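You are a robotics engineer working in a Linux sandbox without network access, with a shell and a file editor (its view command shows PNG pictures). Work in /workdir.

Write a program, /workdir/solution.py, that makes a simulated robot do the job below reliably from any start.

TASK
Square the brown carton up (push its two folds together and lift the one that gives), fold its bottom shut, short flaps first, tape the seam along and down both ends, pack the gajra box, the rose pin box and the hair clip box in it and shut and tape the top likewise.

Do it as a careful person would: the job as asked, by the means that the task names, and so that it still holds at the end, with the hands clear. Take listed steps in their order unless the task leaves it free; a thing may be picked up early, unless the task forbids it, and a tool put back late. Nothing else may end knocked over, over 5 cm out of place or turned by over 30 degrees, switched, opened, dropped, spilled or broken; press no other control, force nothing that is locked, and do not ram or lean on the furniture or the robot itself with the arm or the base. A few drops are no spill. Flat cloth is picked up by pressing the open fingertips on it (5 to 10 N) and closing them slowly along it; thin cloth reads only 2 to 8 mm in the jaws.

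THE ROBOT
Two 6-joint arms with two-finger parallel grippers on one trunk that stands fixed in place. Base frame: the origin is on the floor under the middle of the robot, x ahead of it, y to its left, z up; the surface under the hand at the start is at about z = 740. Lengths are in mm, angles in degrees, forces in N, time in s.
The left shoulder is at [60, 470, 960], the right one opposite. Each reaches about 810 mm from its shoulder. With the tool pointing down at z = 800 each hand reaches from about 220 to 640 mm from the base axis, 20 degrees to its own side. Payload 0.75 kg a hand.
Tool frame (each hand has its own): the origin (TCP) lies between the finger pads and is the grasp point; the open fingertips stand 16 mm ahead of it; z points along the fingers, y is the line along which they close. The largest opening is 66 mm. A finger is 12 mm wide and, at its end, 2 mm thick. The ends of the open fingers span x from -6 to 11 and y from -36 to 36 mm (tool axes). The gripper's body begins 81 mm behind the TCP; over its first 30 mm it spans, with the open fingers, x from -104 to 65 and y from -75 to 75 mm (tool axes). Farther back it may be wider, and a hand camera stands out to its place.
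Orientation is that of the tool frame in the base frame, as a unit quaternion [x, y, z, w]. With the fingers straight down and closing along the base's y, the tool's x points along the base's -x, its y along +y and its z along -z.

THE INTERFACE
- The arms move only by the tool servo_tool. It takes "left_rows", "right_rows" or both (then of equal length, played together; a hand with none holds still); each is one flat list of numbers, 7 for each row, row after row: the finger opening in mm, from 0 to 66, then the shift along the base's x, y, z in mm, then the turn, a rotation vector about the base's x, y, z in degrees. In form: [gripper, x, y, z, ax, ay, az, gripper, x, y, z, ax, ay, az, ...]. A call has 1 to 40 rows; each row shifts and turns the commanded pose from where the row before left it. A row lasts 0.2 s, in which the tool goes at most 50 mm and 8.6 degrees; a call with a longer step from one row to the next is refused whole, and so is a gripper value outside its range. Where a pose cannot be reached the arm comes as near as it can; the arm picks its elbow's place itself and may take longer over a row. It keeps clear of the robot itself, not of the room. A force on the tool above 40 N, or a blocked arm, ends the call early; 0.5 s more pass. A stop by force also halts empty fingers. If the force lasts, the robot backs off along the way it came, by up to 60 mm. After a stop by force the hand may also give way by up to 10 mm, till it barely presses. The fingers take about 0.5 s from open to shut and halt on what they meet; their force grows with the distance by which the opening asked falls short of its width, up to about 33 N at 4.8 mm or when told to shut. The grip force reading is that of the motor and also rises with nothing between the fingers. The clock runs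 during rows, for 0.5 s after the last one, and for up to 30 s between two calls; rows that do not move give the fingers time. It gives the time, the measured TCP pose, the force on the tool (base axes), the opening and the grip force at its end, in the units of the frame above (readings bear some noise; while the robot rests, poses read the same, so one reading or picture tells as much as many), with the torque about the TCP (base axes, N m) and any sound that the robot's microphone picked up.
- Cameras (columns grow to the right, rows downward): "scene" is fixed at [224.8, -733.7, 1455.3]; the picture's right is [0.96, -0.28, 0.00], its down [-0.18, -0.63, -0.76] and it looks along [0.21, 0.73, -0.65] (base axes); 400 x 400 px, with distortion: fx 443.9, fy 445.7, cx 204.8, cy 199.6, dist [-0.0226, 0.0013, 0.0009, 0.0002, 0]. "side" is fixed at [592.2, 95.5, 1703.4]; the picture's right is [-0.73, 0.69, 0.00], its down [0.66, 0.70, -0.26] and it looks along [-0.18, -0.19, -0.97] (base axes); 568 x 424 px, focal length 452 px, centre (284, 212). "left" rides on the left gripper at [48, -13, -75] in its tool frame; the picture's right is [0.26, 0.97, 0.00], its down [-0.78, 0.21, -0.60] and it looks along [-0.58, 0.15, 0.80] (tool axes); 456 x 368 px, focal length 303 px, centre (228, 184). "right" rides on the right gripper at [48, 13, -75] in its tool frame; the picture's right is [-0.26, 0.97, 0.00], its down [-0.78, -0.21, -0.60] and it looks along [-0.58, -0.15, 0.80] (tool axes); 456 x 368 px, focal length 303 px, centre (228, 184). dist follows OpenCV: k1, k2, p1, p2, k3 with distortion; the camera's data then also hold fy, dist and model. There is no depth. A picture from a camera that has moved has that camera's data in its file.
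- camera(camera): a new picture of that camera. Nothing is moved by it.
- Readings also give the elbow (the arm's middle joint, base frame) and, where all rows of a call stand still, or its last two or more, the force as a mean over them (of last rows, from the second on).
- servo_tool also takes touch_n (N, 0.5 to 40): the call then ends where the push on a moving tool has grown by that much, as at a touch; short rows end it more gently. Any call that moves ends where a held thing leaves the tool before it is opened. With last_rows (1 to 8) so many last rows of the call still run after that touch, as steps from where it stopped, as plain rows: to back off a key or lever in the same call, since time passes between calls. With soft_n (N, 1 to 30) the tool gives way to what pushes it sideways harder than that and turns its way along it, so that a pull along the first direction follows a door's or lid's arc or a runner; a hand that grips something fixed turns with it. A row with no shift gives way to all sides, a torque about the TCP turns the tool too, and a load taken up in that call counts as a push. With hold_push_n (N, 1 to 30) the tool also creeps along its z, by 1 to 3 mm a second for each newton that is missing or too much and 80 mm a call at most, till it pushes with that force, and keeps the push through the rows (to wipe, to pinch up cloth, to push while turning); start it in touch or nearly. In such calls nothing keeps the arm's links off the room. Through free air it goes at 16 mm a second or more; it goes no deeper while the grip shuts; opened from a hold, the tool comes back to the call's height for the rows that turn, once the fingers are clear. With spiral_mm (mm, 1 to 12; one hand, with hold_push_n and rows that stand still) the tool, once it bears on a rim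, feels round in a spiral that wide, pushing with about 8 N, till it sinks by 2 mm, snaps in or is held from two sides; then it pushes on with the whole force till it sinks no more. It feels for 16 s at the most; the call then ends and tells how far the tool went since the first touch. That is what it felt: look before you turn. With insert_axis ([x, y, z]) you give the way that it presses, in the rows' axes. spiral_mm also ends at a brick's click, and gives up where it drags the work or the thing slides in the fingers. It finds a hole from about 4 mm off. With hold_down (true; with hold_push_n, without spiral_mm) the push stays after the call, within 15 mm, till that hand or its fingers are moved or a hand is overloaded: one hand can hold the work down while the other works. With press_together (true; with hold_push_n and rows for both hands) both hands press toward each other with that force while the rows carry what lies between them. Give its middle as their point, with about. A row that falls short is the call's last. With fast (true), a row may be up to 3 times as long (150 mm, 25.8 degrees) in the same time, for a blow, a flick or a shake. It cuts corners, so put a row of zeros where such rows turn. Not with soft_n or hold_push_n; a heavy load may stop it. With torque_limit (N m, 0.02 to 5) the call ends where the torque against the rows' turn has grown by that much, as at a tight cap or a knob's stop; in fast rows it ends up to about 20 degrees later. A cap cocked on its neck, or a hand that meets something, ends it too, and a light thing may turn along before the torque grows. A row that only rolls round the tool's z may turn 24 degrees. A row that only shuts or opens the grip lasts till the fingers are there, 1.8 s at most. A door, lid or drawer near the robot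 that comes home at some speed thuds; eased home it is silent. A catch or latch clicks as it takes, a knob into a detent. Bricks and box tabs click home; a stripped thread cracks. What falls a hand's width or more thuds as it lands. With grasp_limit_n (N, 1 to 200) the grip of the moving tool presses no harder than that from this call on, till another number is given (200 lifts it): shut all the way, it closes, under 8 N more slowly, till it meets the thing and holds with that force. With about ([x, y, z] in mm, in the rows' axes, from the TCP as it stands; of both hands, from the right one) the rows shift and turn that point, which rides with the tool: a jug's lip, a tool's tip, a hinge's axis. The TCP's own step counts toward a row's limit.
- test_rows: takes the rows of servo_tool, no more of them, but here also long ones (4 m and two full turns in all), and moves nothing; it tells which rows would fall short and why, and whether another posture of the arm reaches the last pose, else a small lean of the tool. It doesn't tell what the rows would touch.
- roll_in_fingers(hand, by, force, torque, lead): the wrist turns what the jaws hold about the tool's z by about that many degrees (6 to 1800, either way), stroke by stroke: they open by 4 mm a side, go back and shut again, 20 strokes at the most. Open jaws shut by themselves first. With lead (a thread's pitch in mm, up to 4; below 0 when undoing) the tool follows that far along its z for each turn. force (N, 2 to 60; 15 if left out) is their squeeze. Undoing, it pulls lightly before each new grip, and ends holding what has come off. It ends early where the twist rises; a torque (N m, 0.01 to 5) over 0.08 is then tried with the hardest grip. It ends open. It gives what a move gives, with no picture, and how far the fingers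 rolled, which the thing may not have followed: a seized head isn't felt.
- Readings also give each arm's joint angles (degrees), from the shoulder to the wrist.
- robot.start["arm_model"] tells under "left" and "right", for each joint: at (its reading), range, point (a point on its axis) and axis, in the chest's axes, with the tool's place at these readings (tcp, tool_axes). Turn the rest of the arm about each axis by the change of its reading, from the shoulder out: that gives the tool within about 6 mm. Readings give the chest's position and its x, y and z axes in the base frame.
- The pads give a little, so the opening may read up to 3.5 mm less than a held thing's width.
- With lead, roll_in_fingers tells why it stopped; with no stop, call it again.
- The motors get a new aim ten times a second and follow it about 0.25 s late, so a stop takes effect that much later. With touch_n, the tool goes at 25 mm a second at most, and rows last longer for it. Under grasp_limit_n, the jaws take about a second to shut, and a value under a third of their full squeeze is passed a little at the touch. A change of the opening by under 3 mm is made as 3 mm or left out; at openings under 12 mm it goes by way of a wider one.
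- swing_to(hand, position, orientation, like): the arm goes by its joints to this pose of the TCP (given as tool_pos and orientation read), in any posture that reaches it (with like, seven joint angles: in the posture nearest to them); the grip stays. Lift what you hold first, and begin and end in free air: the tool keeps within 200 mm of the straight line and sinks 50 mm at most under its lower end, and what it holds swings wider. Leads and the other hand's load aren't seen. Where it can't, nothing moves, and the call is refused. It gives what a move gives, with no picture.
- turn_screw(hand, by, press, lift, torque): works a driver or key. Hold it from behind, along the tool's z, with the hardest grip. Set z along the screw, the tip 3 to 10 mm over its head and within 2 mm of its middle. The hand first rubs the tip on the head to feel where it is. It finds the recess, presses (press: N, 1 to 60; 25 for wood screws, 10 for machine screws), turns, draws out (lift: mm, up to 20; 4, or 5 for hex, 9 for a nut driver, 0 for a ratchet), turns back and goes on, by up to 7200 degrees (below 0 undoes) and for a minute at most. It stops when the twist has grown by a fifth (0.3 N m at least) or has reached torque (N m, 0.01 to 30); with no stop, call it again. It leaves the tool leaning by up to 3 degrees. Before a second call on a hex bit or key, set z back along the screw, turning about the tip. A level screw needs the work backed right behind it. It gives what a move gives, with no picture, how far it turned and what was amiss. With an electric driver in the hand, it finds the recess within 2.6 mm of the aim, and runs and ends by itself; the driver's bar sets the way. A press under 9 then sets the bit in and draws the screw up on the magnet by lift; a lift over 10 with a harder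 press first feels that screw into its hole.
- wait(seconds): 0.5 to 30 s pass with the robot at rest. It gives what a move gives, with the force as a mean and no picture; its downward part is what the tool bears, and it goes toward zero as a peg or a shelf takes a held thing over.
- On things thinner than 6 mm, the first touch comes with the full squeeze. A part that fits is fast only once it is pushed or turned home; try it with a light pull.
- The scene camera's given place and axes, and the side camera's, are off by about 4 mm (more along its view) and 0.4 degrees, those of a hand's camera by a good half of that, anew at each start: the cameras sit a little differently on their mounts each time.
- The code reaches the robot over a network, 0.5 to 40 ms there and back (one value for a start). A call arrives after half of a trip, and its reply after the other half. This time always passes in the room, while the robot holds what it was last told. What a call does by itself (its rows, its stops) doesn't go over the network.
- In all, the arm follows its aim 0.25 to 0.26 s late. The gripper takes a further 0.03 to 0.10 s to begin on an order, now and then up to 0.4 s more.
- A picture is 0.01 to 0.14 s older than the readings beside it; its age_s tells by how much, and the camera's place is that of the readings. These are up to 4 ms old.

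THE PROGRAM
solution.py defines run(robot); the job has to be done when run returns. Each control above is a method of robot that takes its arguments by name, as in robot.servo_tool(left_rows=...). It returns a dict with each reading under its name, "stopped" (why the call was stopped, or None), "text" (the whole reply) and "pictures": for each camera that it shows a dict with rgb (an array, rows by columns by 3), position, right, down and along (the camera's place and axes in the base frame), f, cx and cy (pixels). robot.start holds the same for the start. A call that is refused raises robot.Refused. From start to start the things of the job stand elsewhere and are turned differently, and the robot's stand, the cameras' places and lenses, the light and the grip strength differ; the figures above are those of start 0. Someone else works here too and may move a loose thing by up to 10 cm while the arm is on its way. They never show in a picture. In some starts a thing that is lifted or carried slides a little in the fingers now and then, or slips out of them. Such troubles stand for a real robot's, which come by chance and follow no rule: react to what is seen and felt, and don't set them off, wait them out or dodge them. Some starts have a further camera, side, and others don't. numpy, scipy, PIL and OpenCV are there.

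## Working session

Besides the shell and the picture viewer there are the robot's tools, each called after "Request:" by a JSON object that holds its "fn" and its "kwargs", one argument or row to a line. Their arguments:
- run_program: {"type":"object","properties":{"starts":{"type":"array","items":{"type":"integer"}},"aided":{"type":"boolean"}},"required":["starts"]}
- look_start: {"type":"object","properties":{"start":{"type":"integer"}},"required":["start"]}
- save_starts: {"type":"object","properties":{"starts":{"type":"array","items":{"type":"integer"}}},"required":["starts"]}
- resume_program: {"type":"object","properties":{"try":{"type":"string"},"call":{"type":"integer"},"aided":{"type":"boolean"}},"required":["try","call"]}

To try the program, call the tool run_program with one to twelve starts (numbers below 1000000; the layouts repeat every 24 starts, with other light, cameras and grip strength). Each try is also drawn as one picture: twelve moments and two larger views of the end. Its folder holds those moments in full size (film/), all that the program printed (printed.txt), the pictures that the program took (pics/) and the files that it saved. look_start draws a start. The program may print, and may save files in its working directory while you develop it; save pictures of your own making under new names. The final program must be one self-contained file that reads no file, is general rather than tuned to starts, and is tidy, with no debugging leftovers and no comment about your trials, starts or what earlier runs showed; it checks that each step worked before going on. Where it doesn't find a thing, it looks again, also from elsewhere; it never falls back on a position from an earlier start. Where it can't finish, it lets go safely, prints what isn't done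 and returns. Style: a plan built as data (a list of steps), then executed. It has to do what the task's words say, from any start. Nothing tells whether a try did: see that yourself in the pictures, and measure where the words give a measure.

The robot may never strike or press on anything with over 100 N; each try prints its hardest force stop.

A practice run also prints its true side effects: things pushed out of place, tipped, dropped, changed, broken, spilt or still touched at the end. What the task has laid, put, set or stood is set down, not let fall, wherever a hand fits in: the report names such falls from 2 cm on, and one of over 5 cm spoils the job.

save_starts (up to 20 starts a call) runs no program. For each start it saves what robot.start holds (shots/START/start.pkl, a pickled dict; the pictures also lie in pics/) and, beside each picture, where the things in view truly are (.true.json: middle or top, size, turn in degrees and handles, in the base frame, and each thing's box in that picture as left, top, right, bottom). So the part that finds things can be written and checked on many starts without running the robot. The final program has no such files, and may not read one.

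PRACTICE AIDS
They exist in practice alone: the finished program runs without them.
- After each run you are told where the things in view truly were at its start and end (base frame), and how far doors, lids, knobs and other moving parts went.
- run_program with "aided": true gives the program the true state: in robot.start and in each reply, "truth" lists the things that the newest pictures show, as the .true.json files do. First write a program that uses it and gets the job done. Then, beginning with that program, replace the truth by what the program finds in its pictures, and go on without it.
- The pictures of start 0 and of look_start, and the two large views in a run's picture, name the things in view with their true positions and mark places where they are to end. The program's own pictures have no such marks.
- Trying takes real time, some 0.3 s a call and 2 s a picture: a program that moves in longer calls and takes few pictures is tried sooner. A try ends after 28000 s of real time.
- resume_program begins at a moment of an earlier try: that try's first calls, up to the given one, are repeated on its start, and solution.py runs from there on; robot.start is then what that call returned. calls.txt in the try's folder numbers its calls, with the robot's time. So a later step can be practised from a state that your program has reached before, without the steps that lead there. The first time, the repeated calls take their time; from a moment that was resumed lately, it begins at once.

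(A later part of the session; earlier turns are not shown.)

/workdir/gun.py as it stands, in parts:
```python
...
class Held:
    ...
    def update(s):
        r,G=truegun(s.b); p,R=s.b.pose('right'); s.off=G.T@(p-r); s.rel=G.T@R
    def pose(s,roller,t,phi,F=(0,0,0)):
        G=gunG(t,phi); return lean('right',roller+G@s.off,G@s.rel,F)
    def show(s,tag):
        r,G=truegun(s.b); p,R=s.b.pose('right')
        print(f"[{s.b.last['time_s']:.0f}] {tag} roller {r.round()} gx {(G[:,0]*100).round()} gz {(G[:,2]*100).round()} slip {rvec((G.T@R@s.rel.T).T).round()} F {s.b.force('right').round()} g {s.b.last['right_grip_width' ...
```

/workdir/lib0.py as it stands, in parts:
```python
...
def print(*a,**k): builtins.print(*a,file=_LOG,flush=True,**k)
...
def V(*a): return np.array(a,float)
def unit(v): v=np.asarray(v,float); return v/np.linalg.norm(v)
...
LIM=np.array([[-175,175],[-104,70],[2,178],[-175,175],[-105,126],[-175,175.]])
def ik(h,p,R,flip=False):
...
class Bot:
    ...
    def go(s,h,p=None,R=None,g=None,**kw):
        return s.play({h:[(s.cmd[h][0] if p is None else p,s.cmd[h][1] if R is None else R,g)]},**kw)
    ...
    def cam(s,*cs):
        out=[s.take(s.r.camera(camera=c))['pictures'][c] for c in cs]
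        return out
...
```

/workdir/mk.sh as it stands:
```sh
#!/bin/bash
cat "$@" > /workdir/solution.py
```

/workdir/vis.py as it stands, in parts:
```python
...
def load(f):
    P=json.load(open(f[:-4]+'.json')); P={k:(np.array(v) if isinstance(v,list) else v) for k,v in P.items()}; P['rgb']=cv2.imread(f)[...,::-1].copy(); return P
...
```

View /workdir/v/a.png

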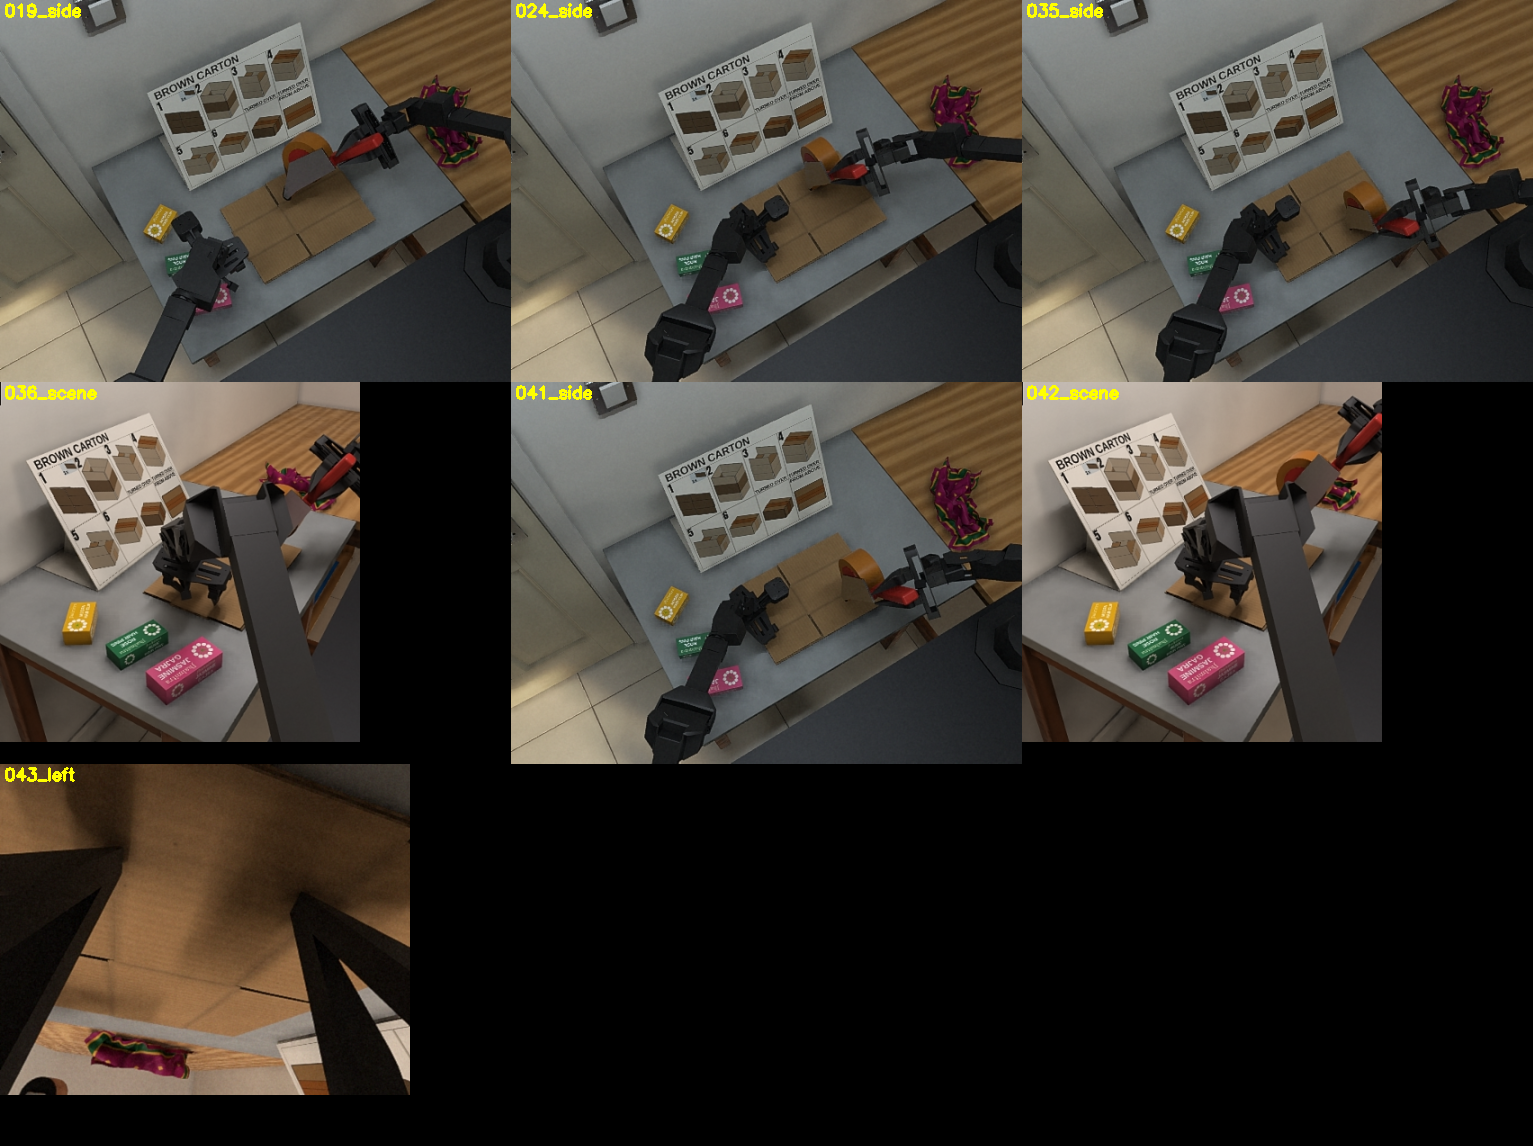

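```bash
cd /workdir; ls; ls runs; cat lib0.py
```

```text
e1.py
e2.py
e3.py
e4.py
e5.py
e6.py
gun.py
last.sh
lib0.py
mk.sh
mont.py
pics
runs
shots
sil.py
solution.py
start0
v
vis.py
003_start1
004_start1
005_start12
006_start3
007_start12
008_start12
009_start12
010_start12
011_start12
012_start12
import numpy as np, json, pickle, time, builtins
_LOG=open('log.txt','a')
def print(*a,**k): builtins.print(*a,file=_LOG,flush=True,**k)
from scipy.spatial.transform import Rotation as Rot
np.set_printoptions(precision=1,suppress=True,linewidth=200)
HANDS=('left','right')
X,Y,Z=np.eye(3)
DOWN=np.array([[-1,0,0],[0,1,0],[0,0,-1.]])
def V(*a): return np.array(a,float)
def unit(v): v=np.asarray(v,float); return v/np.linalg.norm(v)
def rot(axis,deg): return Rot.from_rotvec(unit(axis)*np.radians(deg)).as_matrix()
def rvec(R): return Rot.from_matrix(R).as_rotvec(degrees=True)
def rmat(v): return Rot.from_rotvec(v,degrees=True).as_matrix()
def tool(z,y):
    z=unit(z); y=unit(np.asarray(y,float)-z*np.dot(y,z)); return np.column_stack([np.cross(y,z),y,z])
SH={'left':V(60,470,960),'right':V(60,-470,960)}
def fk(h,q):
    """q: 6 angles (waist, shoulder, elbow, roll, pitch, rotate) as read"""
    s=-1 if h=='left' else 1
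    R=rot(Z,s*q[0])@rot(Y,q[1]); e=SH[h]+R@V(60,0,300)
    R=R@rot(Y,q[2]-90); w=e+R@V(300,0,0)
    R=R@rot(X,s*q[3])@rot(Y,q[4])@rot(X,s*q[5])
    return w+R@V(199.7,0,0),R@np.array([[0,0,1],[0,1,0],[-1,0,0.]]),e,w
LIM=np.array([[-175,175],[-104,70],[2,178],[-175,175],[-105,126],[-175,175.]])
def ik(h,p,R,flip=False):
    s=-1 if h=='left' else 1
    w=p-R[:,2]*199.7-SH[h]; a=np.degrees(np.arctan2(w[1],w[0])); r=np.hypot(w[0],w[1]); D=np.hypot(r,w[2])
    L1=np.hypot(60,300); L2=300
    if D>L1+L2-1: return None
    A=np.degrees(np.arccos((L1*L1+D*D-L2*L2)/(2*L1*D))); B=np.degrees(np.arccos((L1*L1+L2*L2-D*D)/(2*L1*L2)))
    off=np.degrees(np.arctan2(60,300))
    q2=90-np.degrees(np.arctan2(w[2],r))-A-off; q3=180-B+off
    M=(rot(Z,a)@rot(Y,q2+q3-90)).T@R@np.array([[0,0,1],[0,1,0],[-1,0,0.]]).T
    q5=np.degrees(np.arccos(np.clip(M[0,0],-1,1))); q4=np.degrees(np.arctan2(M[1,0],-M[2,0])); q6=np.degrees(np.arctan2(M[0,1],M[0,2]))
    if flip: q5=-q5; q4=(q4+360)%360-180; q6=(q6+360)%360-180
    return V(s*a,q2,q3,s*q4,q5,s*q6)
class Bot:
    def __init__(s,robot):
        s.r=robot; s.last=robot.start; s.T={}
        s.take(robot.start)
        s.cmd={h:s.pose(h) for h in HANDS}
        s.g={h:(66. if s.last[h+'_grip_width']>64 else s.last[h+'_grip_width'] if s.last[h+'_finger_force']<3 else 0.) for h in HANDS}
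        s.log=[]
    def take(s,r):
        if 'left_tool_pos' in r: s.last=r
        for t in r.get('truth',[]): s.T[t['name']]=t
        return r
    def pose(s,h): return V(*s.last[h+'_tool_pos']),Rot.from_quat(s.last[h+'_orientation']).as_matrix()
    def force(s,h): return V(*s.last.get(h+'_mean force',s.last[h+'_ft_force']))
    def q(s,h): return np.delete(V(*s.last[h+'_joint angles']),2)
    def play(s,paths,step=25,turn=7,still=0,**kw):
        """paths: {hand:[(p,R,g),...]} equal length"""
        n=len(next(iter(paths.values()))); rows={h:[] for h in paths}; cur={h:s.cmd[h] for h in paths}; ends=[]
        for i in range(n):
            d={h:(np.asarray(paths[h][i][0],float)-cur[h][0],rvec(paths[h][i][1]@cur[h][1].T)) for h in paths}
            k=int(max(max(np.linalg.norm(a)/step,np.linalg.norm(b)/turn) for a,b in d.values())-1e-6)+1
            for h in paths:
                g=paths[h][i][2] if len(paths[h][i])>2 and paths[h][i][2] is not None else s.g[h]
                s.g[h]=g
                rows[h]+=[[g,*(d[h][0]/k),*(d[h][1]/k)]]*k; cur[h]=(np.asarray(paths[h][i][0],float),paths[h][i][1])
        for h in paths: rows[h]+=[[s.g[h],0,0,0,0,0,0]]*still
        N=len(rows[h])
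        for a in range(0,N,40):
            r=s.take(s.r.servo_tool(**{h+'_rows':[float(x) for row in rows[h][a:a+40] for x in row] for h in paths},**kw))
            extra={k:v for k,v in r.items() if k not in('text','truth','pictures','stopped','time_s') and not k.startswith(('left_','right_','chest','left joints','right joints'))}
            extra.pop('stops so far',0)
            if extra and not r['stopped']: print('   extra',extra)
            if r['stopped'] or any('out of reach' in k for k in r):
                msg=str(r['stopped']); print('   STOPPED',msg[:60] if "row's line" in msg else msg)
                if "row's line" in msg:
                    k=int(msg.split('row ')[1].split()[0])+a
                    for h in paths:
                        p,R=s.cmd[h]; pts=[(p,R)]
                        for row in rows[h][:k]: p=p+row[1:4]; R=rmat(row[4:])@R; pts.append((p,R))
                        d=V(*rows[h][k-1][1:4]); m=s.pose(h)[0]
                        if np.linalg.norm(d)>1e-6: d=unit(d); p=p+d*np.dot(m-p,d)
                        s.cmd[h]=(p,R)
                else:
                    for h in paths: s.cmd[h]=s.pose(h)
                return r
        for h in paths: s.cmd[h]=cur[h]
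        s.log.append(({h:s.cmd[h] for h in HANDS},{k:v for k,v in r.items() if k not in('text','pictures')})); pickle.dump(s.log,open('data.pkl','wb'))
        return r
    def go(s,h,p=None,R=None,g=None,**kw):
        return s.play({h:[(s.cmd[h][0] if p is None else p,s.cmd[h][1] if R is None else R,g)]},**kw)
    def by(s,h,d,**kw): return s.go(h,s.cmd[h][0]+np.asarray(d,float),**kw)
    def grip(s,h,g,n=4,**kw): return s.go(h,g=g,still=n,**kw)
    def cam(s,*cs):
        out=[s.take(s.r.camera(camera=c))['pictures'][c] for c in cs]
        return out
    def show(s,tag=''):
        o=f"[{s.last['time_s']:.1f}] {tag}:"
        for h in HANDS:
            p,R=s.pose(h); o+=f" {h[0].upper()} {p.round().astype(int)} e{(p-s.cmd[h][0]).round().astype(int)} F{s.force(h).round().astype(int)} g{s.last[h+'_grip_width']:.0f}"
        print(o)
    def carton(s):
        o='    '
        for n,t in sorted(s.T.items()):
            if 'now' in t and abs(t['now'])>=1.5 and 'back wall' not in n: o+=''.join(w[0] for w in n.split()[2:]).upper()+f"={t['now']:.0f} "
        t=s.T.get('brown carton')
        if t: o+=f" root {t['centre']} yaw {t['yaw']} tilt {t['tilt']}"
        print(o)

def flatframe(b):
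    t=b.T['brown carton left wall']; v=-V(*t['axis']); v[2]=0; v=unit(v); u=np.cross(Z,v)
    piv=V(*t['pivot']); c=piv+u*(-30); c[2]=740
    return c,u,v
def tipgo(b,h,tip,R,g=None,**kw): return b.go(h,np.asarray(tip,float)-R[:,2]*16,R,g,**kw)
def tip(b,h): p,R=b.pose(h); return p+R[:,2]*16
def jac(h,q):
    p,R,_,_=fk(h,q); J=np.zeros((6,6))
    for i in range(6):
        d=np.zeros(6); d[i]=1e-3; p2,R2,_,_=fk(h,q+d)
        J[:3,i]=(p2-p)/1000/np.radians(1e-3); J[3:,i]=rvec(R2@R.T)/1e-3
    return J
KQ=V(60,250,220,30,100,30)
def lean(h,p,R,F):
    q=ik(h,p,R); dq=np.degrees(jac(h,q)[:3].T@np.asarray(F,float)/KQ)
    return fk(h,q+dq)[:2]
def PT(h,t,R,g=None,F=(0,0,0)):
    return (*lean(h,np.asarray(t,float)-R[:,2]*16,R,F),g)
```

```bash
cd /workdir; cat gun.py; echo ------; cat e5.py; echo ------; cat e6.py; echo -----; cat e2.py; cat last.sh; cat vis.py; cat mont.py
```

```text
GRIPX=-62
def gunG(t,phi):
    """gun axes for travel direction t, handle leaning forward by phi"""
    gx=-Z*np.cos(np.radians(phi))-t*np.sin(np.radians(phi)); gz=np.cross(Z,t)
    return np.column_stack([gx,np.cross(gz,gx),gz])
GOFF=V(GRIPX-141.5,32.5,-10)
def gunpose(roller,t,phi,F=None):
    G=gunG(t,phi); return roller+G@GOFF,G@DOWN
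def rollerof(b):
    p,R=b.pose('right'); return p-R@DOWN@GOFF
def takegun(b):
    T=b.T['red tape gun']; G=rot(Z,T['yaw']); p=V(*T['centre'])+G@V(GRIPX,-18,0); R=G@DOWN
    b.go('right',V(p[0],p[1],900),R,66); b.go('right',V(p[0],p[1],810),R,55,still=2)
    b.by('right',(p-b.pose('right')[0])*[1,1,0],still=2)
    b.cam('right')
    b.by('right',[0,0,-70],touch_n=6,step=4); b.show('down')
    b.by('right',[0,0,5]); b.grip('right',0,6); b.show('gripped'); print(b.last['right_grip_width'],b.last['right_finger_force'])
    b.cam('right')
    b.by('right',[0,0,100],step=10,still=3); b.show('lifted'); print(b.T['red tape gun'])
    b.cam('right')
def truegun(b):
    """gun axes and roller from truth (centre, handle, tilt) and the tool's y"""
    T=b.T['red tape gun']; c=V(*T['centre']); d=c-V(*T['handles'][0]); R=b.pose('right')[1]
    G0=R@DOWN; y=np.radians(T['yaw'])
    from scipy.optimize import least_squares
    def f(w):
        G=rmat(w)@G0
        return np.r_[G@V(93.7,17.8,0)-d,(np.degrees(np.arccos(G[2,2]))-T['tilt'])*1.5,0.3*np.dot(w,G0[:,0])]
    G=rmat(least_squares(f,V(0,0,0)).x)@G0
    return c+G@V(141.5,-50.5,0),G
class Held:
    def __init__(s,b):
        s.b=b; s.update()
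    def update(s):
        r,G=truegun(s.b); p,R=s.b.pose('right'); s.off=G.T@(p-r); s.rel=G.T@R
    def pose(s,roller,t,phi,F=(0,0,0)):
        G=gunG(t,phi); return lean('right',roller+G@s.off,G@s.rel,F)
    def show(s,tag):
        r,G=truegun(s.b); p,R=s.b.pose('right')
        print(f"[{s.b.last['time_s']:.0f}] {tag} roller {r.round()} gx {(G[:,0]*100).round()} gz {(G[:,2]*100).round()} slip {rvec((G.T@R@s.rel.T).T).round()} F {s.b.force('right').round()} g {s.b.last['right_grip_width']}")
------
def run(robot):
    b=Bot(robot)
    b.go('left',[350,150,950],DOWN)
    takegun(b)
    t=-X
    b.by('right',[0,0,150])
    b.go('right',*gunpose(V(500,-230,850),t,30),still=3); b.show('hang'); print(b.q('right'),rollerof(b)); b.cam('scene','side','right'); print(b.T['red tape gun'])
------
def run(robot):
    b=Bot(robot); b.cam('side'); t=-X
    H=Held(b); H.show('start'); print(H.off,rvec(H.rel@DOWN))
    RL=rot(X,-25)@DOWN@rot(Z,90)
    b.play({'left':[PT('left',V(443,-10,800),RL,66),PT('left',V(443,-10,752),RL,66,-Z*8)]},step=15)
    b.go('right',*H.pose(V(500,-200,800),t,30),still=3); H.show('above'); H.update()
    b.go('right',*H.pose(V(500,-200,775),t,30),still=3); H.show('above'); b.cam('side')
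    for F in (0,3,6):
        b.go('right',*H.pose(V(500,-200,762),t,30,-Z*F),still=3,step=4); H.show(f'press {F}'); b.carton()
    for x in (480,450,420,390,360):
        b.go('right',*H.pose(V(x,-200,762),t,30,-Z*6),still=3,step=5); H.show(f'draw'); b.carton()
    b.cam('side','scene')
    for z in (780,810,840):
        b.go('right',*H.pose(V(360,-200,z),t,30),still=3,step=5); H.show(f'lift'); b.carton()
    b.cam('side','scene','left')
    print(b.last['text']); print([n for n in b.T])
-----
def run(robot):
    b=Bot(robot)
    c,u,v=flatframe(b); print(c,u,v)
    def RLf(t): return rot(v,-t)@tool(-Z,u)
    def RRf(t): return rot(v,t)@tool(-Z,-v)
    RL=RLf(28); RR=RRf(5)
    L=c+u*180; R=c-u*192
    def P(t,R,g=40): return (t-R[:,2]*16,R,g)
    b.play({'left':[P(L+Z*100,RL,0)],'right':[P(R+Z*100,RR)]})
    b.play({'left':[P(L+Z*25,RL,0)],'right':[P(R+Z*25,RR)]},still=3)
    for h in HANDS:
        b.by(h,[0,0,-45],touch_n=4,step=3); b.show('touch'); print(tip(b,h))
    for F in (2,6,10,14,18,22,26):
        b.play({'left':[PT('left',c+u*173+Z*1,RL,0,-u*F)],'right':[PT('right',c-u*177+Z*(8+F*.7),RR,40,u*F)]},step=4,still=3); b.show(f'in {F}'); b.carton()
        if b.T['brown carton left wall']['now']>5: break
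    b.cam('side','left','right')
    for a,sh,tl,tr in [(15,0,28,15),(25,0,28,25),(40,10,30,35),(55,30,35,45),(70,40,44,50),(80,40,44,55),(90,40,44,55)]:
        ar=np.radians(a); F=max(2,F*.5)
        b.play({'left':[PT('left',c+u*(173-sh)+Z*2,RLf(tl),0,-u*F)],'right':[PT('right',c+u*(-35-sh-140*np.cos(ar))+Z*(10+140*np.sin(ar)*(1 if a<30 else .85)),RRf(tr),40,u*F)]},step=5,still=3); b.show(f'arc {a}'); b.carton()
        if a in(40,90,120): b.cam('side')
        if a==25 and b.T['brown carton left wall']['now']<5: return
    b.take(robot.wait(seconds=5)); b.carton()
    for i in range(4):
        b.by('right',-u*20,step=8,still=3); b.show('back'); b.carton()
    b.take(robot.wait(seconds=5)); b.carton()
    b.take(robot.wait(seconds=20)); b.carton(); b.cam('scene','side')
#!/bin/bash
# last.sh [cols scale]: print log of newest run and montage its pictures
d=$(ls -d runs/* | tail -1); echo $d; cat $d/log.txt | cut -c1-${W:-200} | tail -${N:-80}
./mont.py v/a.png ${1:-3} ${2:-1.0} $(ls $d/pics/*.png | grep -v /000_ | tail -${3:-12}) 2>/dev/null
import json,cv2,numpy as np
def load(f):
    P=json.load(open(f[:-4]+'.json')); P={k:(np.array(v) if isinstance(v,list) else v) for k,v in P.items()}; P['rgb']=cv2.imread(f)[...,::-1].copy(); return P
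def proj(P,X):
    d=X-P['position']; z=d@P['along']; x=(d@P['right'])/z; y=(d@P['down'])/z
    if 'dist' in P:
        k1,k2,p1,p2,k3=P['dist']; r=x*x+y*y; k=1+k1*r+k2*r*r+k3*r**3
        x,y=x*k+2*p1*x*y+p2*(r+2*x*x),y*k+p1*(r+2*y*y)+2*p2*x*y
    return P['cx']+P['f']*x,P['cy']+P.get('fy',P['f'])*y
def rect(P,o,a,b,ra,rb,S=2,grid=20,gamma=.8):
    A,B=np.meshgrid(np.arange(*ra,1/S),np.arange(*rb,1/S))
    u,v=proj(P,o+A[...,None]*a+B[...,None]*b)
    im=cv2.remap(P['rgb'],u.astype('f')-.5,v.astype('f')-.5,cv2.INTER_CUBIC); im=(255*(im/255.)**gamma).astype('uint8')
    if grid:
        ov=im.copy()
        for t in range(-600,600,grid):
            x=int((t-ra[0])*S); y=int((t-rb[0])*S)
            cv2.line(ov,(x,0),(x,9999),(0,255,255),1); cv2.line(ov,(0,y),(9999,y),(0,255,255),1)
        im=cv2.addWeighted(im,.75,ov,.25,0)
        for t in range(-600,600,grid):
            x=int((t-ra[0])*S); y=int((t-rb[0])*S)
            cv2.putText(im,str(t),(x+1,im.shape[0]-4),0,.35,(0,0,255),1); cv2.putText(im,str(t),(1,y-2),0,.35,(0,0,255),1)
    return im
#!/usr/bin/env python3
"""mont.py out cols scale files..."""
import sys,cv2,numpy as np,os
out,cols,sc=sys.argv[1],int(sys.argv[2]),float(sys.argv[3])
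ims=[]
for f in sys.argv[4:]:
    im=cv2.imread(f)
    im=cv2.resize(im,None,fx=sc,fy=sc,interpolation=cv2.INTER_CUBIC if sc>1 else cv2.INTER_AREA)
    cv2.putText(im,os.path.basename(f)[:-4],(4,16),0,0.55,(0,255,255),2)
    ims.append(im)
H=max(i.shape[0] for i in ims);W=max(i.shape[1] for i in ims)
rows=(len(ims)+cols-1)//cols
M=np.zeros((rows*H,cols*W,3),np.uint8)
for k,i in enumerate(ims):
    M[k//cols*H:k//cols*H+i.shape[0],k%cols*W:k%cols*W+i.shape[1]]=i
cv2.imwrite(out,M)
```

```bash
cd /workdir; ls runs/012_start12/pics/*.png; cat runs/012_start12/log.txt | cut -c1-220 | head -60; ./mont.py v/a.png 2 1.5 $(ls runs/012_start12/pics/*.png | tail -4)
```

```text
runs/012_start12/pics/019_side.png
runs/012_start12/pics/024_side.png
runs/012_start12/pics/035_side.png
runs/012_start12/pics/036_scene.png
runs/012_start12/pics/041_side.png
runs/012_start12/pics/042_scene.png
runs/012_start12/pics/043_left.png
[24] start roller [ 470. -130.  848.] gx [ 37.  48. -79.] gz [ 35. -86. -37.] slip [0. 0. 0.] F [ 0. -0. -3.] g 19.7
[-209.4   42.4   -5.4] [  8.3 -31.5   1. ]
[31] above roller [ 500. -212.  794.] gx [ 50.  -5. -86.] gz [  -2. -100.    4.] slip [ 0. -3.  1.] F [ 3.  1. -5.] g 18.6
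[32] above roller [ 498. -195.  774.] gx [ 50.   1. -87.] gz [   3. -100.    1.] slip [-1.  0. -1.] F [ 0.  0. -2.] g 18.6
[34] press 0 roller [ 502. -194.  765.] gx [ 51.   1. -86.] gz [   1. -100.   -1.] slip [0. 1. 0.] F [ 0.  1. -2.] g 18.6
    LW=2  root [445.0, -69.0, 742.0] yaw -90.0 tilt 0
[36] press 3 roller [ 501. -196.  764.] gx [ 51.   1. -86.] gz [   3. -100.    1.] slip [-1.  0. -0.] F [-1.  1.  1.] g 18.6
    LW=2  root [445.0, -69.0, 742.0] yaw -90.0 tilt 0
[37] press 6 roller [ 501. -196.  764.] gx [ 51.   1. -86.] gz [   3. -100.    1.] slip [-1.  0. -0.] F [0. 0. 3.] g 18.6
    LW=2  root [445.0, -69.0, 742.0] yaw -90.0 tilt 0
[39] draw roller [ 495. -201.  763.] gx [ 56.   1. -83.] gz [   3. -100.    1.] slip [-1.  1.  3.] F [3. 1. 1.] g 18.3
    LW=2  root [445.0, -69.0, 742.0] yaw -90.0 tilt 0
[42] draw roller [ 466. -200.  765.] gx [ 56.   1. -83.] gz [   3. -100.    1.] slip [-1.  1.  4.] F [3. 0. 2.] g 18.3
    LW=2  root [445.0, -69.0, 742.0] yaw -90.0 tilt 0
[44] draw roller [ 434. -200.  764.] gx [ 56.   1. -83.] gz [   3. -100.    1.] slip [-1.  1.  4.] F [ 3.  1. -1.] g 18.3
    LW=2  root [445.0, -69.0, 742.0] yaw -90.0 tilt 0
[46] draw roller [ 404. -202.  764.] gx [ 56.   0. -83.] gz [   2. -100.    1.] slip [-0.  1.  4.] F [ 2.  1. -2.] g 18.3
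    LW=2  root [445.0, -69.0, 742.0] yaw -90.0 tilt 0
[48] draw roller [ 372. -203.  764.] gx [ 55.   0. -83.] gz [   2. -100.    1.] slip [-0.  1.  3.] F [ 3.  1. -3.] g 18.3
    LW=2  root [445.0, -69.0, 742.0] yaw -90.0 tilt 0
[51] lift roller [ 368. -204.  779.] gx [ 54.   0. -84.] gz [   2. -100.    1.] slip [-1.  1.  3.] F [ 1. -0. -6.] g 18.3
    LW=2  root [445.0, -69.0, 742.0] yaw -90.0 tilt 0
[53] lift roller [ 370. -207.  806.] gx [ 55.  -1. -84.] gz [   2. -100.    3.] slip [-1.  0.  4.] F [ 1. -0. -6.] g 18.3
    LW=2  root [446.0, -69.0, 742.0] yaw -90.0 tilt 0
[55] lift roller [ 371. -209.  836.] gx [ 55.  -2. -83.] gz [   1. -100.    3.] slip [-1. -0.  4.] F [ 0. -0. -6.] g 18.3
    LW=2  root [446.0, -69.0, 742.0] yaw -90.0 tilt 0
time_s: 55.4
left_tool_pos: [440.9, -2.5, 768.9]
left_orientation: [0.695, 0.686, -0.158, 0.145]
left_ft_force: [-2.8, 2.4, 14.3]
left_mean force: [-3.74, 2.88, 13.89]
left_moment: [0.09, -0.39, 0.05]
left_grip_width: 65.8
left_finger_force: 0.2
left_joint angles: [45.3, 54.7, 0.0, 61.9, 24.3, 48.8, -59.3]
left_elbow: [256.9, 272.2, 1085.1]
right_tool_pos: [291.1, -195.0, 1029.8]
right_orientation: [0.523, 0.641, 0.538, -0.161]
right_ft_force: [1.0, 0.1, -5.9]
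right_mean force: [0.3, -0.11, -6.21]
right_moment: [0.09, 0.29, 0.05]
right_grip_width: 18.3
right_finger_force: 33.1
right_joint angles: [32.8, -23.7, 0.0, 144.8, 98.6, 32.4, 31.4]
right_elbow: [3.8, -506.1, 1259.1]
right joints allow a turn about the tool's z of: [140.0, -200.0]
chest position: [-0.0, 0.1, 959.9]
chest axes: [[1.0, 0.0, 0.0002], [0.0, 1.0, 0.0], [-0.0002, 0.0, 1.0]]
['brown carton', 'gajra box', 'brown carton inside', 'rose pin box', 'hair clip box', 'red tape gun', 'brown carton left bottom flap', 'brown carton back wall', 'brown carton back bottom flap', 'brown carton left wall', 
```

View /workdir/v/a.png

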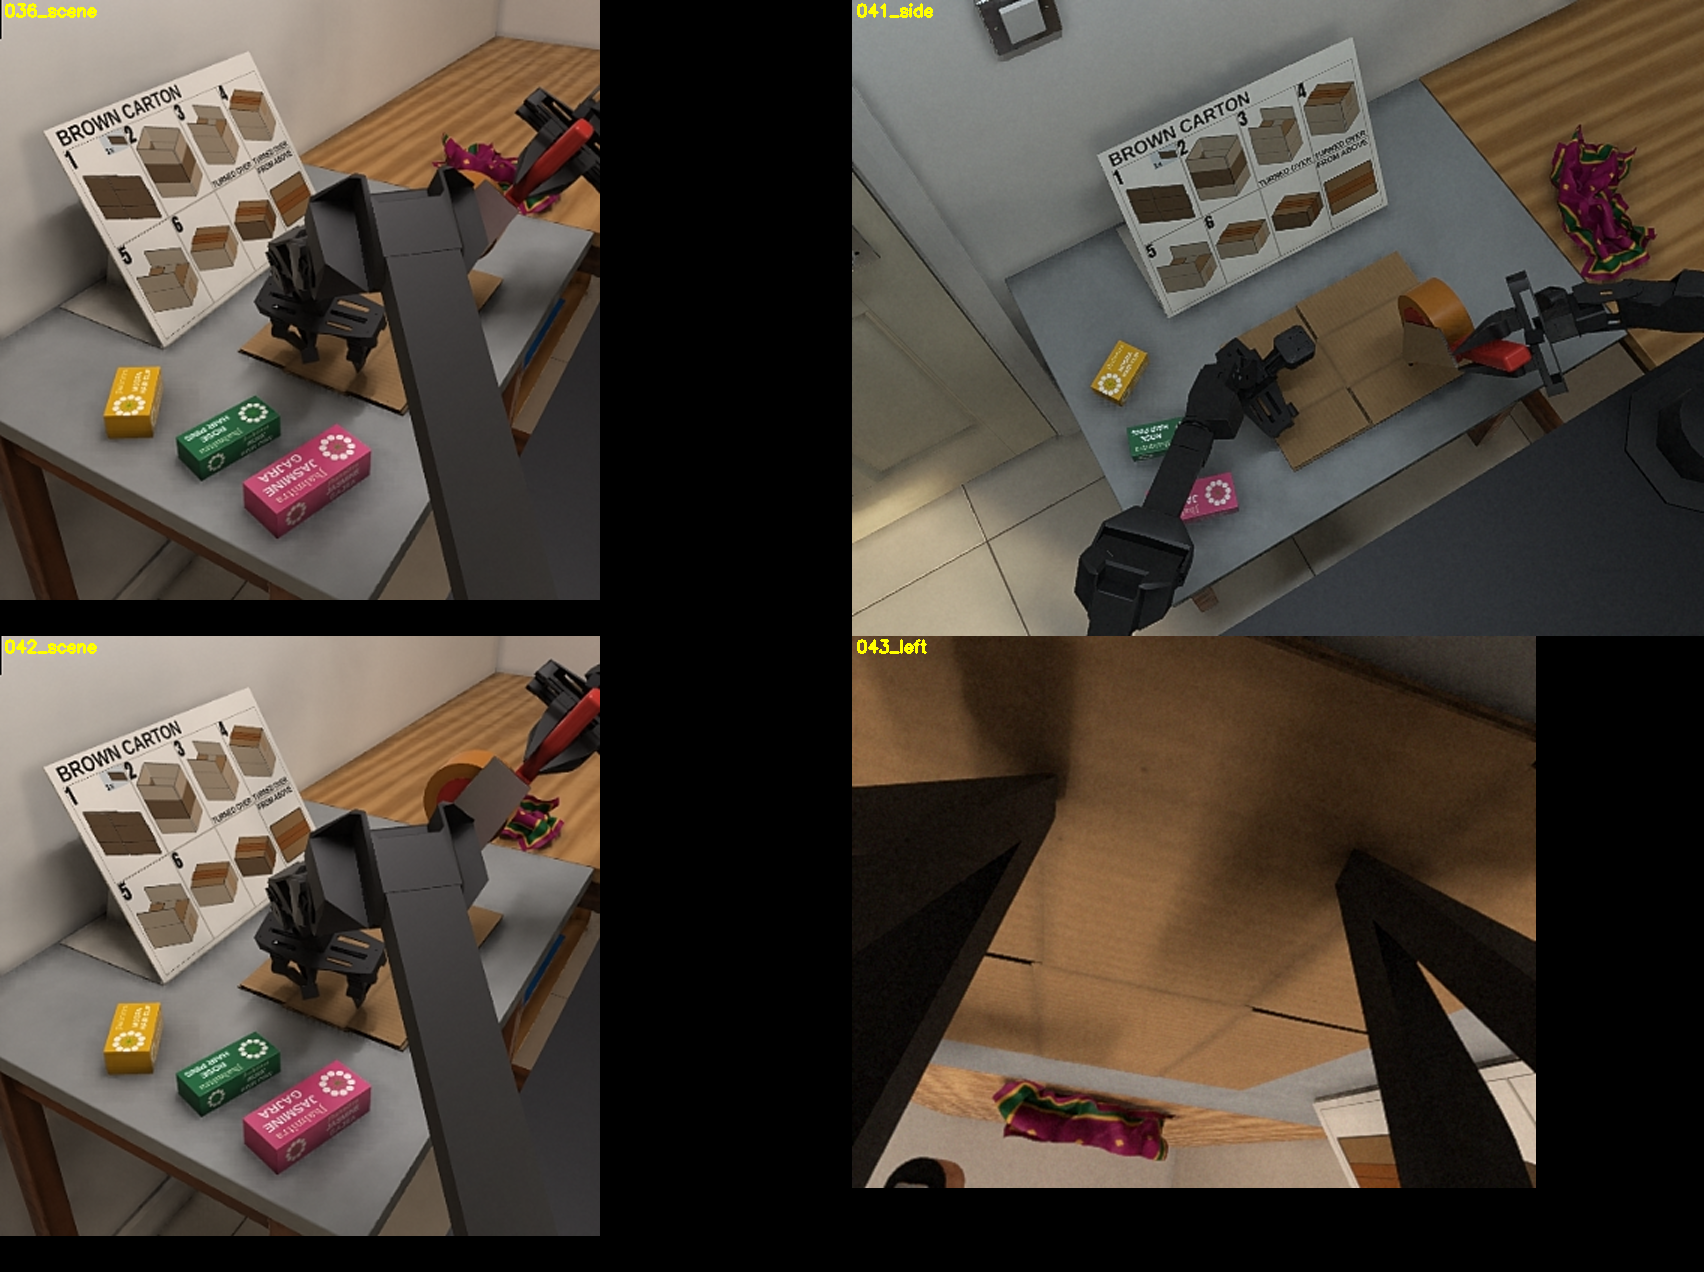

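```bash
cd /workdir; ls v runs/011_start12/pics runs/007_start12/pics runs/008_start12/pics runs/009_start12/pics | grep -v json | tr '\n' ' '; cat e3.py e4.py | head -60; python3 -c "
import json
for t in json.load(open('shots/12/pics/000_side.true.json')) if isinstance(json.load(open('shots/12/pics/000_side.true.json')),list) else json.load(open('shots/12/pics/000_side.true.json'))['things']:
    if 'gun' in t['name'] or t['name']=='brown carton' or 'inside' in t['name']: print(t)
"
```

```text
runs/007_start12/pics: 000_left.png 000_right.png 000_scene.png 000_side.png 003_left.png 004_right.png 011_left.png 012_right.png 018_side.png 025_side.png 037_scene.png 038_side.png  runs/008_start12/pics: 000_left.png 000_right.png 000_scene.png 000_side.png 013_side.png  runs/009_start12/pics: 000_left.png 000_right.png 000_scene.png 000_side.png  runs/011_start12/pics: 000_left.png 000_right.png 000_scene.png 000_side.png 006_right.png 011_right.png 014_right.png 018_scene.png 019_side.png 020_right.png  v: a.png b.png s0_left.png s0_right.png s0_scene.png s0_side.png scene0.png scene1.png side0.png side1.png def run(robot):
    b=Bot(robot)
    P=robot.start['pictures']['side']; al=P['along']; ctr=P['position']+al*520
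    b.go('left',[250,400,1000],DOWN)
    z=unit(Y-al*al[1]); out=[]
    for k,(y,g) in enumerate([(np.cross(al,z),66),(np.cross(al,z),0),(al,0),(al,66)]):
        R=tool(z,y)
        if k<2 and R[2,0]>0: R=tool(z,-y)
        p=ctr+z*80
        print(ik('right',p,R))
        b.go('right',p,R,g,still=5); b.show(); pic=b.cam('side')[0]
        out.append((pic,b.pose('right')))
    pickle.dump(out,open('sil.pkl','wb'))
def run(robot):
    b=Bot(robot)
    RL=rot(Y,-20)@rot(X,-25)@DOWN; RR=rot(Y,25)@rot(X,20)@rot(Z,40)@DOWN
    L=V(520,70,757); R=V(560,-350,757)
    b.play({'left':[(L+Z*100,RL,0)],'right':[(R+Z*100,RR,0)]},still=3)
    for d in [(0,0,-40),(0,0,-70),(0,0,-100),(20,0,-100),(-20,0,-100),(0,20,-100),(0,-20,-100),(20,20,-100),(-20,-20,-100),(20,-20,-100),(-20,20,-100),(0,0,-60),(0,0,-30),(0,0,50)]:
        d=V(*d)*[1,1,.7]
        b.play({'left':[(L+d,RL,0)],'right':[(R+d,RR,0)]},step=10,still=5); b.show()
    for a in [X,-X,Y,-Y,Z,-Z]:
        b.play({'left':[(L-Z*50,rot(a,4)@RL,0)],'right':[(R-Z*50,rot(a,4)@RR,0)]},step=10,still=5); b.show()
{'name': 'brown carton', 'centre': [443.0, -66.0, 742.0], 'size': [200.0, 91.0, 4.0], 'yaw': -90.0, 'tilt': 0, 'foot_top_z': [740.0, 743.0]}
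{'name': 'brown carton inside', 'top': [403.0, -66.0, 813.0], 'size': [188.0, 128.0], 'yaw': -90.0}
{'name': 'red tape gun', 'centre': [462.0, -437.0, 769.0], 'size': [307.0, 125.0, 58.0], 'yaw': 2.0, 'tilt': 0, 'foot_top_z': [740.0, 798.0], 'handles': [[369.0, -458.0, 769.0]], 'box': [395, 110, 482, 219]}
```

```bash
cd /workdir; cat > e7.py <<'E'
def camat(h,target,along,dist,down):
    """tool pose so that the hand camera looks at target"""
    s=-1 if h=='left' else 1
    cp=V(48,13*s,-75); al=unit(V(-.58,-.15*s,.80)); dn=V(-.78,-.21*s,-.60); dn=unit(dn-al*np.dot(al,dn))
    C=np.column_stack([np.cross(dn,al),dn,al]); a=unit(along); d=unit(np.asarray(down,float)-a*np.dot(a,down))
    R=np.column_stack([np.cross(d,a),d,a])@C.T
    return target-a*dist-R@cp,R
def run(robot):
    b=Bot(robot); b.cam('side'); t=-X
    H=Held(b); H.show('start')
    ro=V(470,-150,900)
    b.go('right',*H.pose(ro,t,30),still=3); H.update(); H.show('up')
    for al,dn in [(-Y,-Z),(-Y+.5*Z,-Z),(-Y-X*.8,-Z),(-Y+X*.8,-Z)]:
        for k in (1,-1):
            p,R=camat('left',ro+Z*20,al,170,k*dn); q=ik('left',p,R); print(p,q)
            if q is not None and np.all(q>LIM[:,0]) and np.all(q<LIM[:,1]) and p[2]>800:
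                b.go('left',p+Y*50,R); b.go('left',p,R,still=3); b.cam('left'); H.show(''); break
E
./mk.sh lib0.py gun.py e7.py
```

```text
(no output)
```

Request:
{"fn": "resume_program", "kwargs": {
  "try": "011_start12",
  "call": 13,
  "aided": true
}}

```text
start 12: the program ran to its end; ended at 37 s after 11 calls; force stops 0; side effects: tape gun is still touched; picture: runs/013_start12/film.png
truly, at the start (base frame, mm): brown carton middle [443.0, -66.0, 742.0], turned -90.0 degrees; gajra box middle [363.0, 180.0, 758.0], turned 73.0 degrees; brown carton inside top [403.0, -66.0, 813.0], turned -90.0 degrees; rose pin box middle [469.0, 170.0, 755.0], turned 72.0 degrees; hair clip box middle [594.0, 182.0, 757.0], turned -57.0 degrees; brown carton back bottom flap middle [362.0, -206.0, 751.0], turned to 0.0 degrees (shut 90.0, open 0.0); brown carton front bottom flap middle [362.0, -66.0, 742.0], turned to 0.0 degrees (shut 90.0, open 0.0); brown carton left bottom flap middle [366.0, -36.0, 748.0], turned to 0.0 degrees (shut 90.0, open 0.0); brown carton back wall middle [443.0, -206.0, 751.0], turned to 178.0 degrees (shut 90.0, open 0.0); brown carton left wall middle [443.0, -36.0, 748.0], turned to 2.0 degrees (shut 90.0, open 0.0); brown carton back top flap middle [524.0, -206.0, 751.0], turned to 0.0 degrees (shut 90.0, open 0.0); brown carton front top flap middle [524.0, -66.0, 742.0], turned to 0.0 degrees (shut 90.0, open 0.0); brown carton left top flap middle [520.0, -36.0, 748.0], turned to 0.0 degrees (shut 90.0, open 0.0); red tape gun middle [462.0, -437.0, 769.0], turned 2.0 degrees
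truly, at the end (base frame, mm): gajra box middle [363.0, 180.0, 758.0], turned 73.0 degrees; brown carton inside top [403.0, -66.0, 813.0], turned -90.0 degrees; rose pin box middle [469.0, 170.0, 755.0], turned 72.0 degrees; hair clip box middle [594.0, 182.0, 757.0], turned -57.0 degrees; red tape gun middle [447.0, -151.0, 1032.0], turned -4.0 degrees; brown carton left wall middle [443.0, -36.0, 748.0], turned to 2.0 degrees (shut 90.0, open 0.0); brown carton left top flap middle [520.0, -36.0, 748.0], turned to 0.0 degrees (shut 90.0, open 0.0); brown carton front top flap middle [524.0, -66.0, 742.0], turned to 0.0 degrees (shut 90.0, open 0.0); brown carton left bottom flap middle [366.0, -36.0, 748.0], turned to 0.0 degrees (shut 90.0, open 0.0); brown carton front bottom flap middle [362.0, -66.0, 742.0], turned to 0.0 degrees (shut 90.0, open 0.0); brown carton back wall middle [443.0, -206.0, 751.0], turned to 178.0 degrees (shut 90.0, open 0.0); brown carton back top flap middle [524.0, -206.0, 751.0], turned to 0.0 degrees (shut 90.0, open 0.0); brown carton back bottom flap middle [362.0, -206.0, 751.0], turned to 0.0 degrees (shut 90.0, open 0.0); carton leaflet middle [742.0, -136.0, 873.0], turned -90.0 degrees
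truly, parts that move: brown carton back bottom flap turns from 90 (shut) to 0 (open) degrees: 0 at the start, 0 to 0 on the way, 0 at the end; brown carton front bottom flap turns from 90 (shut) to 0 (open) degrees: 0 at the start, 0 to 0 on the way, 0 at the end; brown carton left bottom flap turns from 90 (shut) to 0 (open) degrees: 0 at the start, 0 to 0 on the way, 0 at the end; brown carton back wall turns from 90 (shut) to 0 (open) degrees: 178 at the start, 178 to 178 on the way, 178 at the end; brown carton left wall turns from 90 (shut) to 0 (open) degrees: 2 at the start, 2 to 2 on the way, 2 at the end; brown carton back top flap turns from 90 (shut) to 0 (open) degrees: 0 at the start, 0 to 0 on the way, 0 at the end; brown carton front top flap turns from 90 (shut) to 0 (open) degrees: 0 at the start, 0 to 0 on the way, 0 at the end; brown carton left top flap turns from 90 (shut) to 0 (open) degrees: 0 at the start, 0 to 0 on the way, 0 at the end
```

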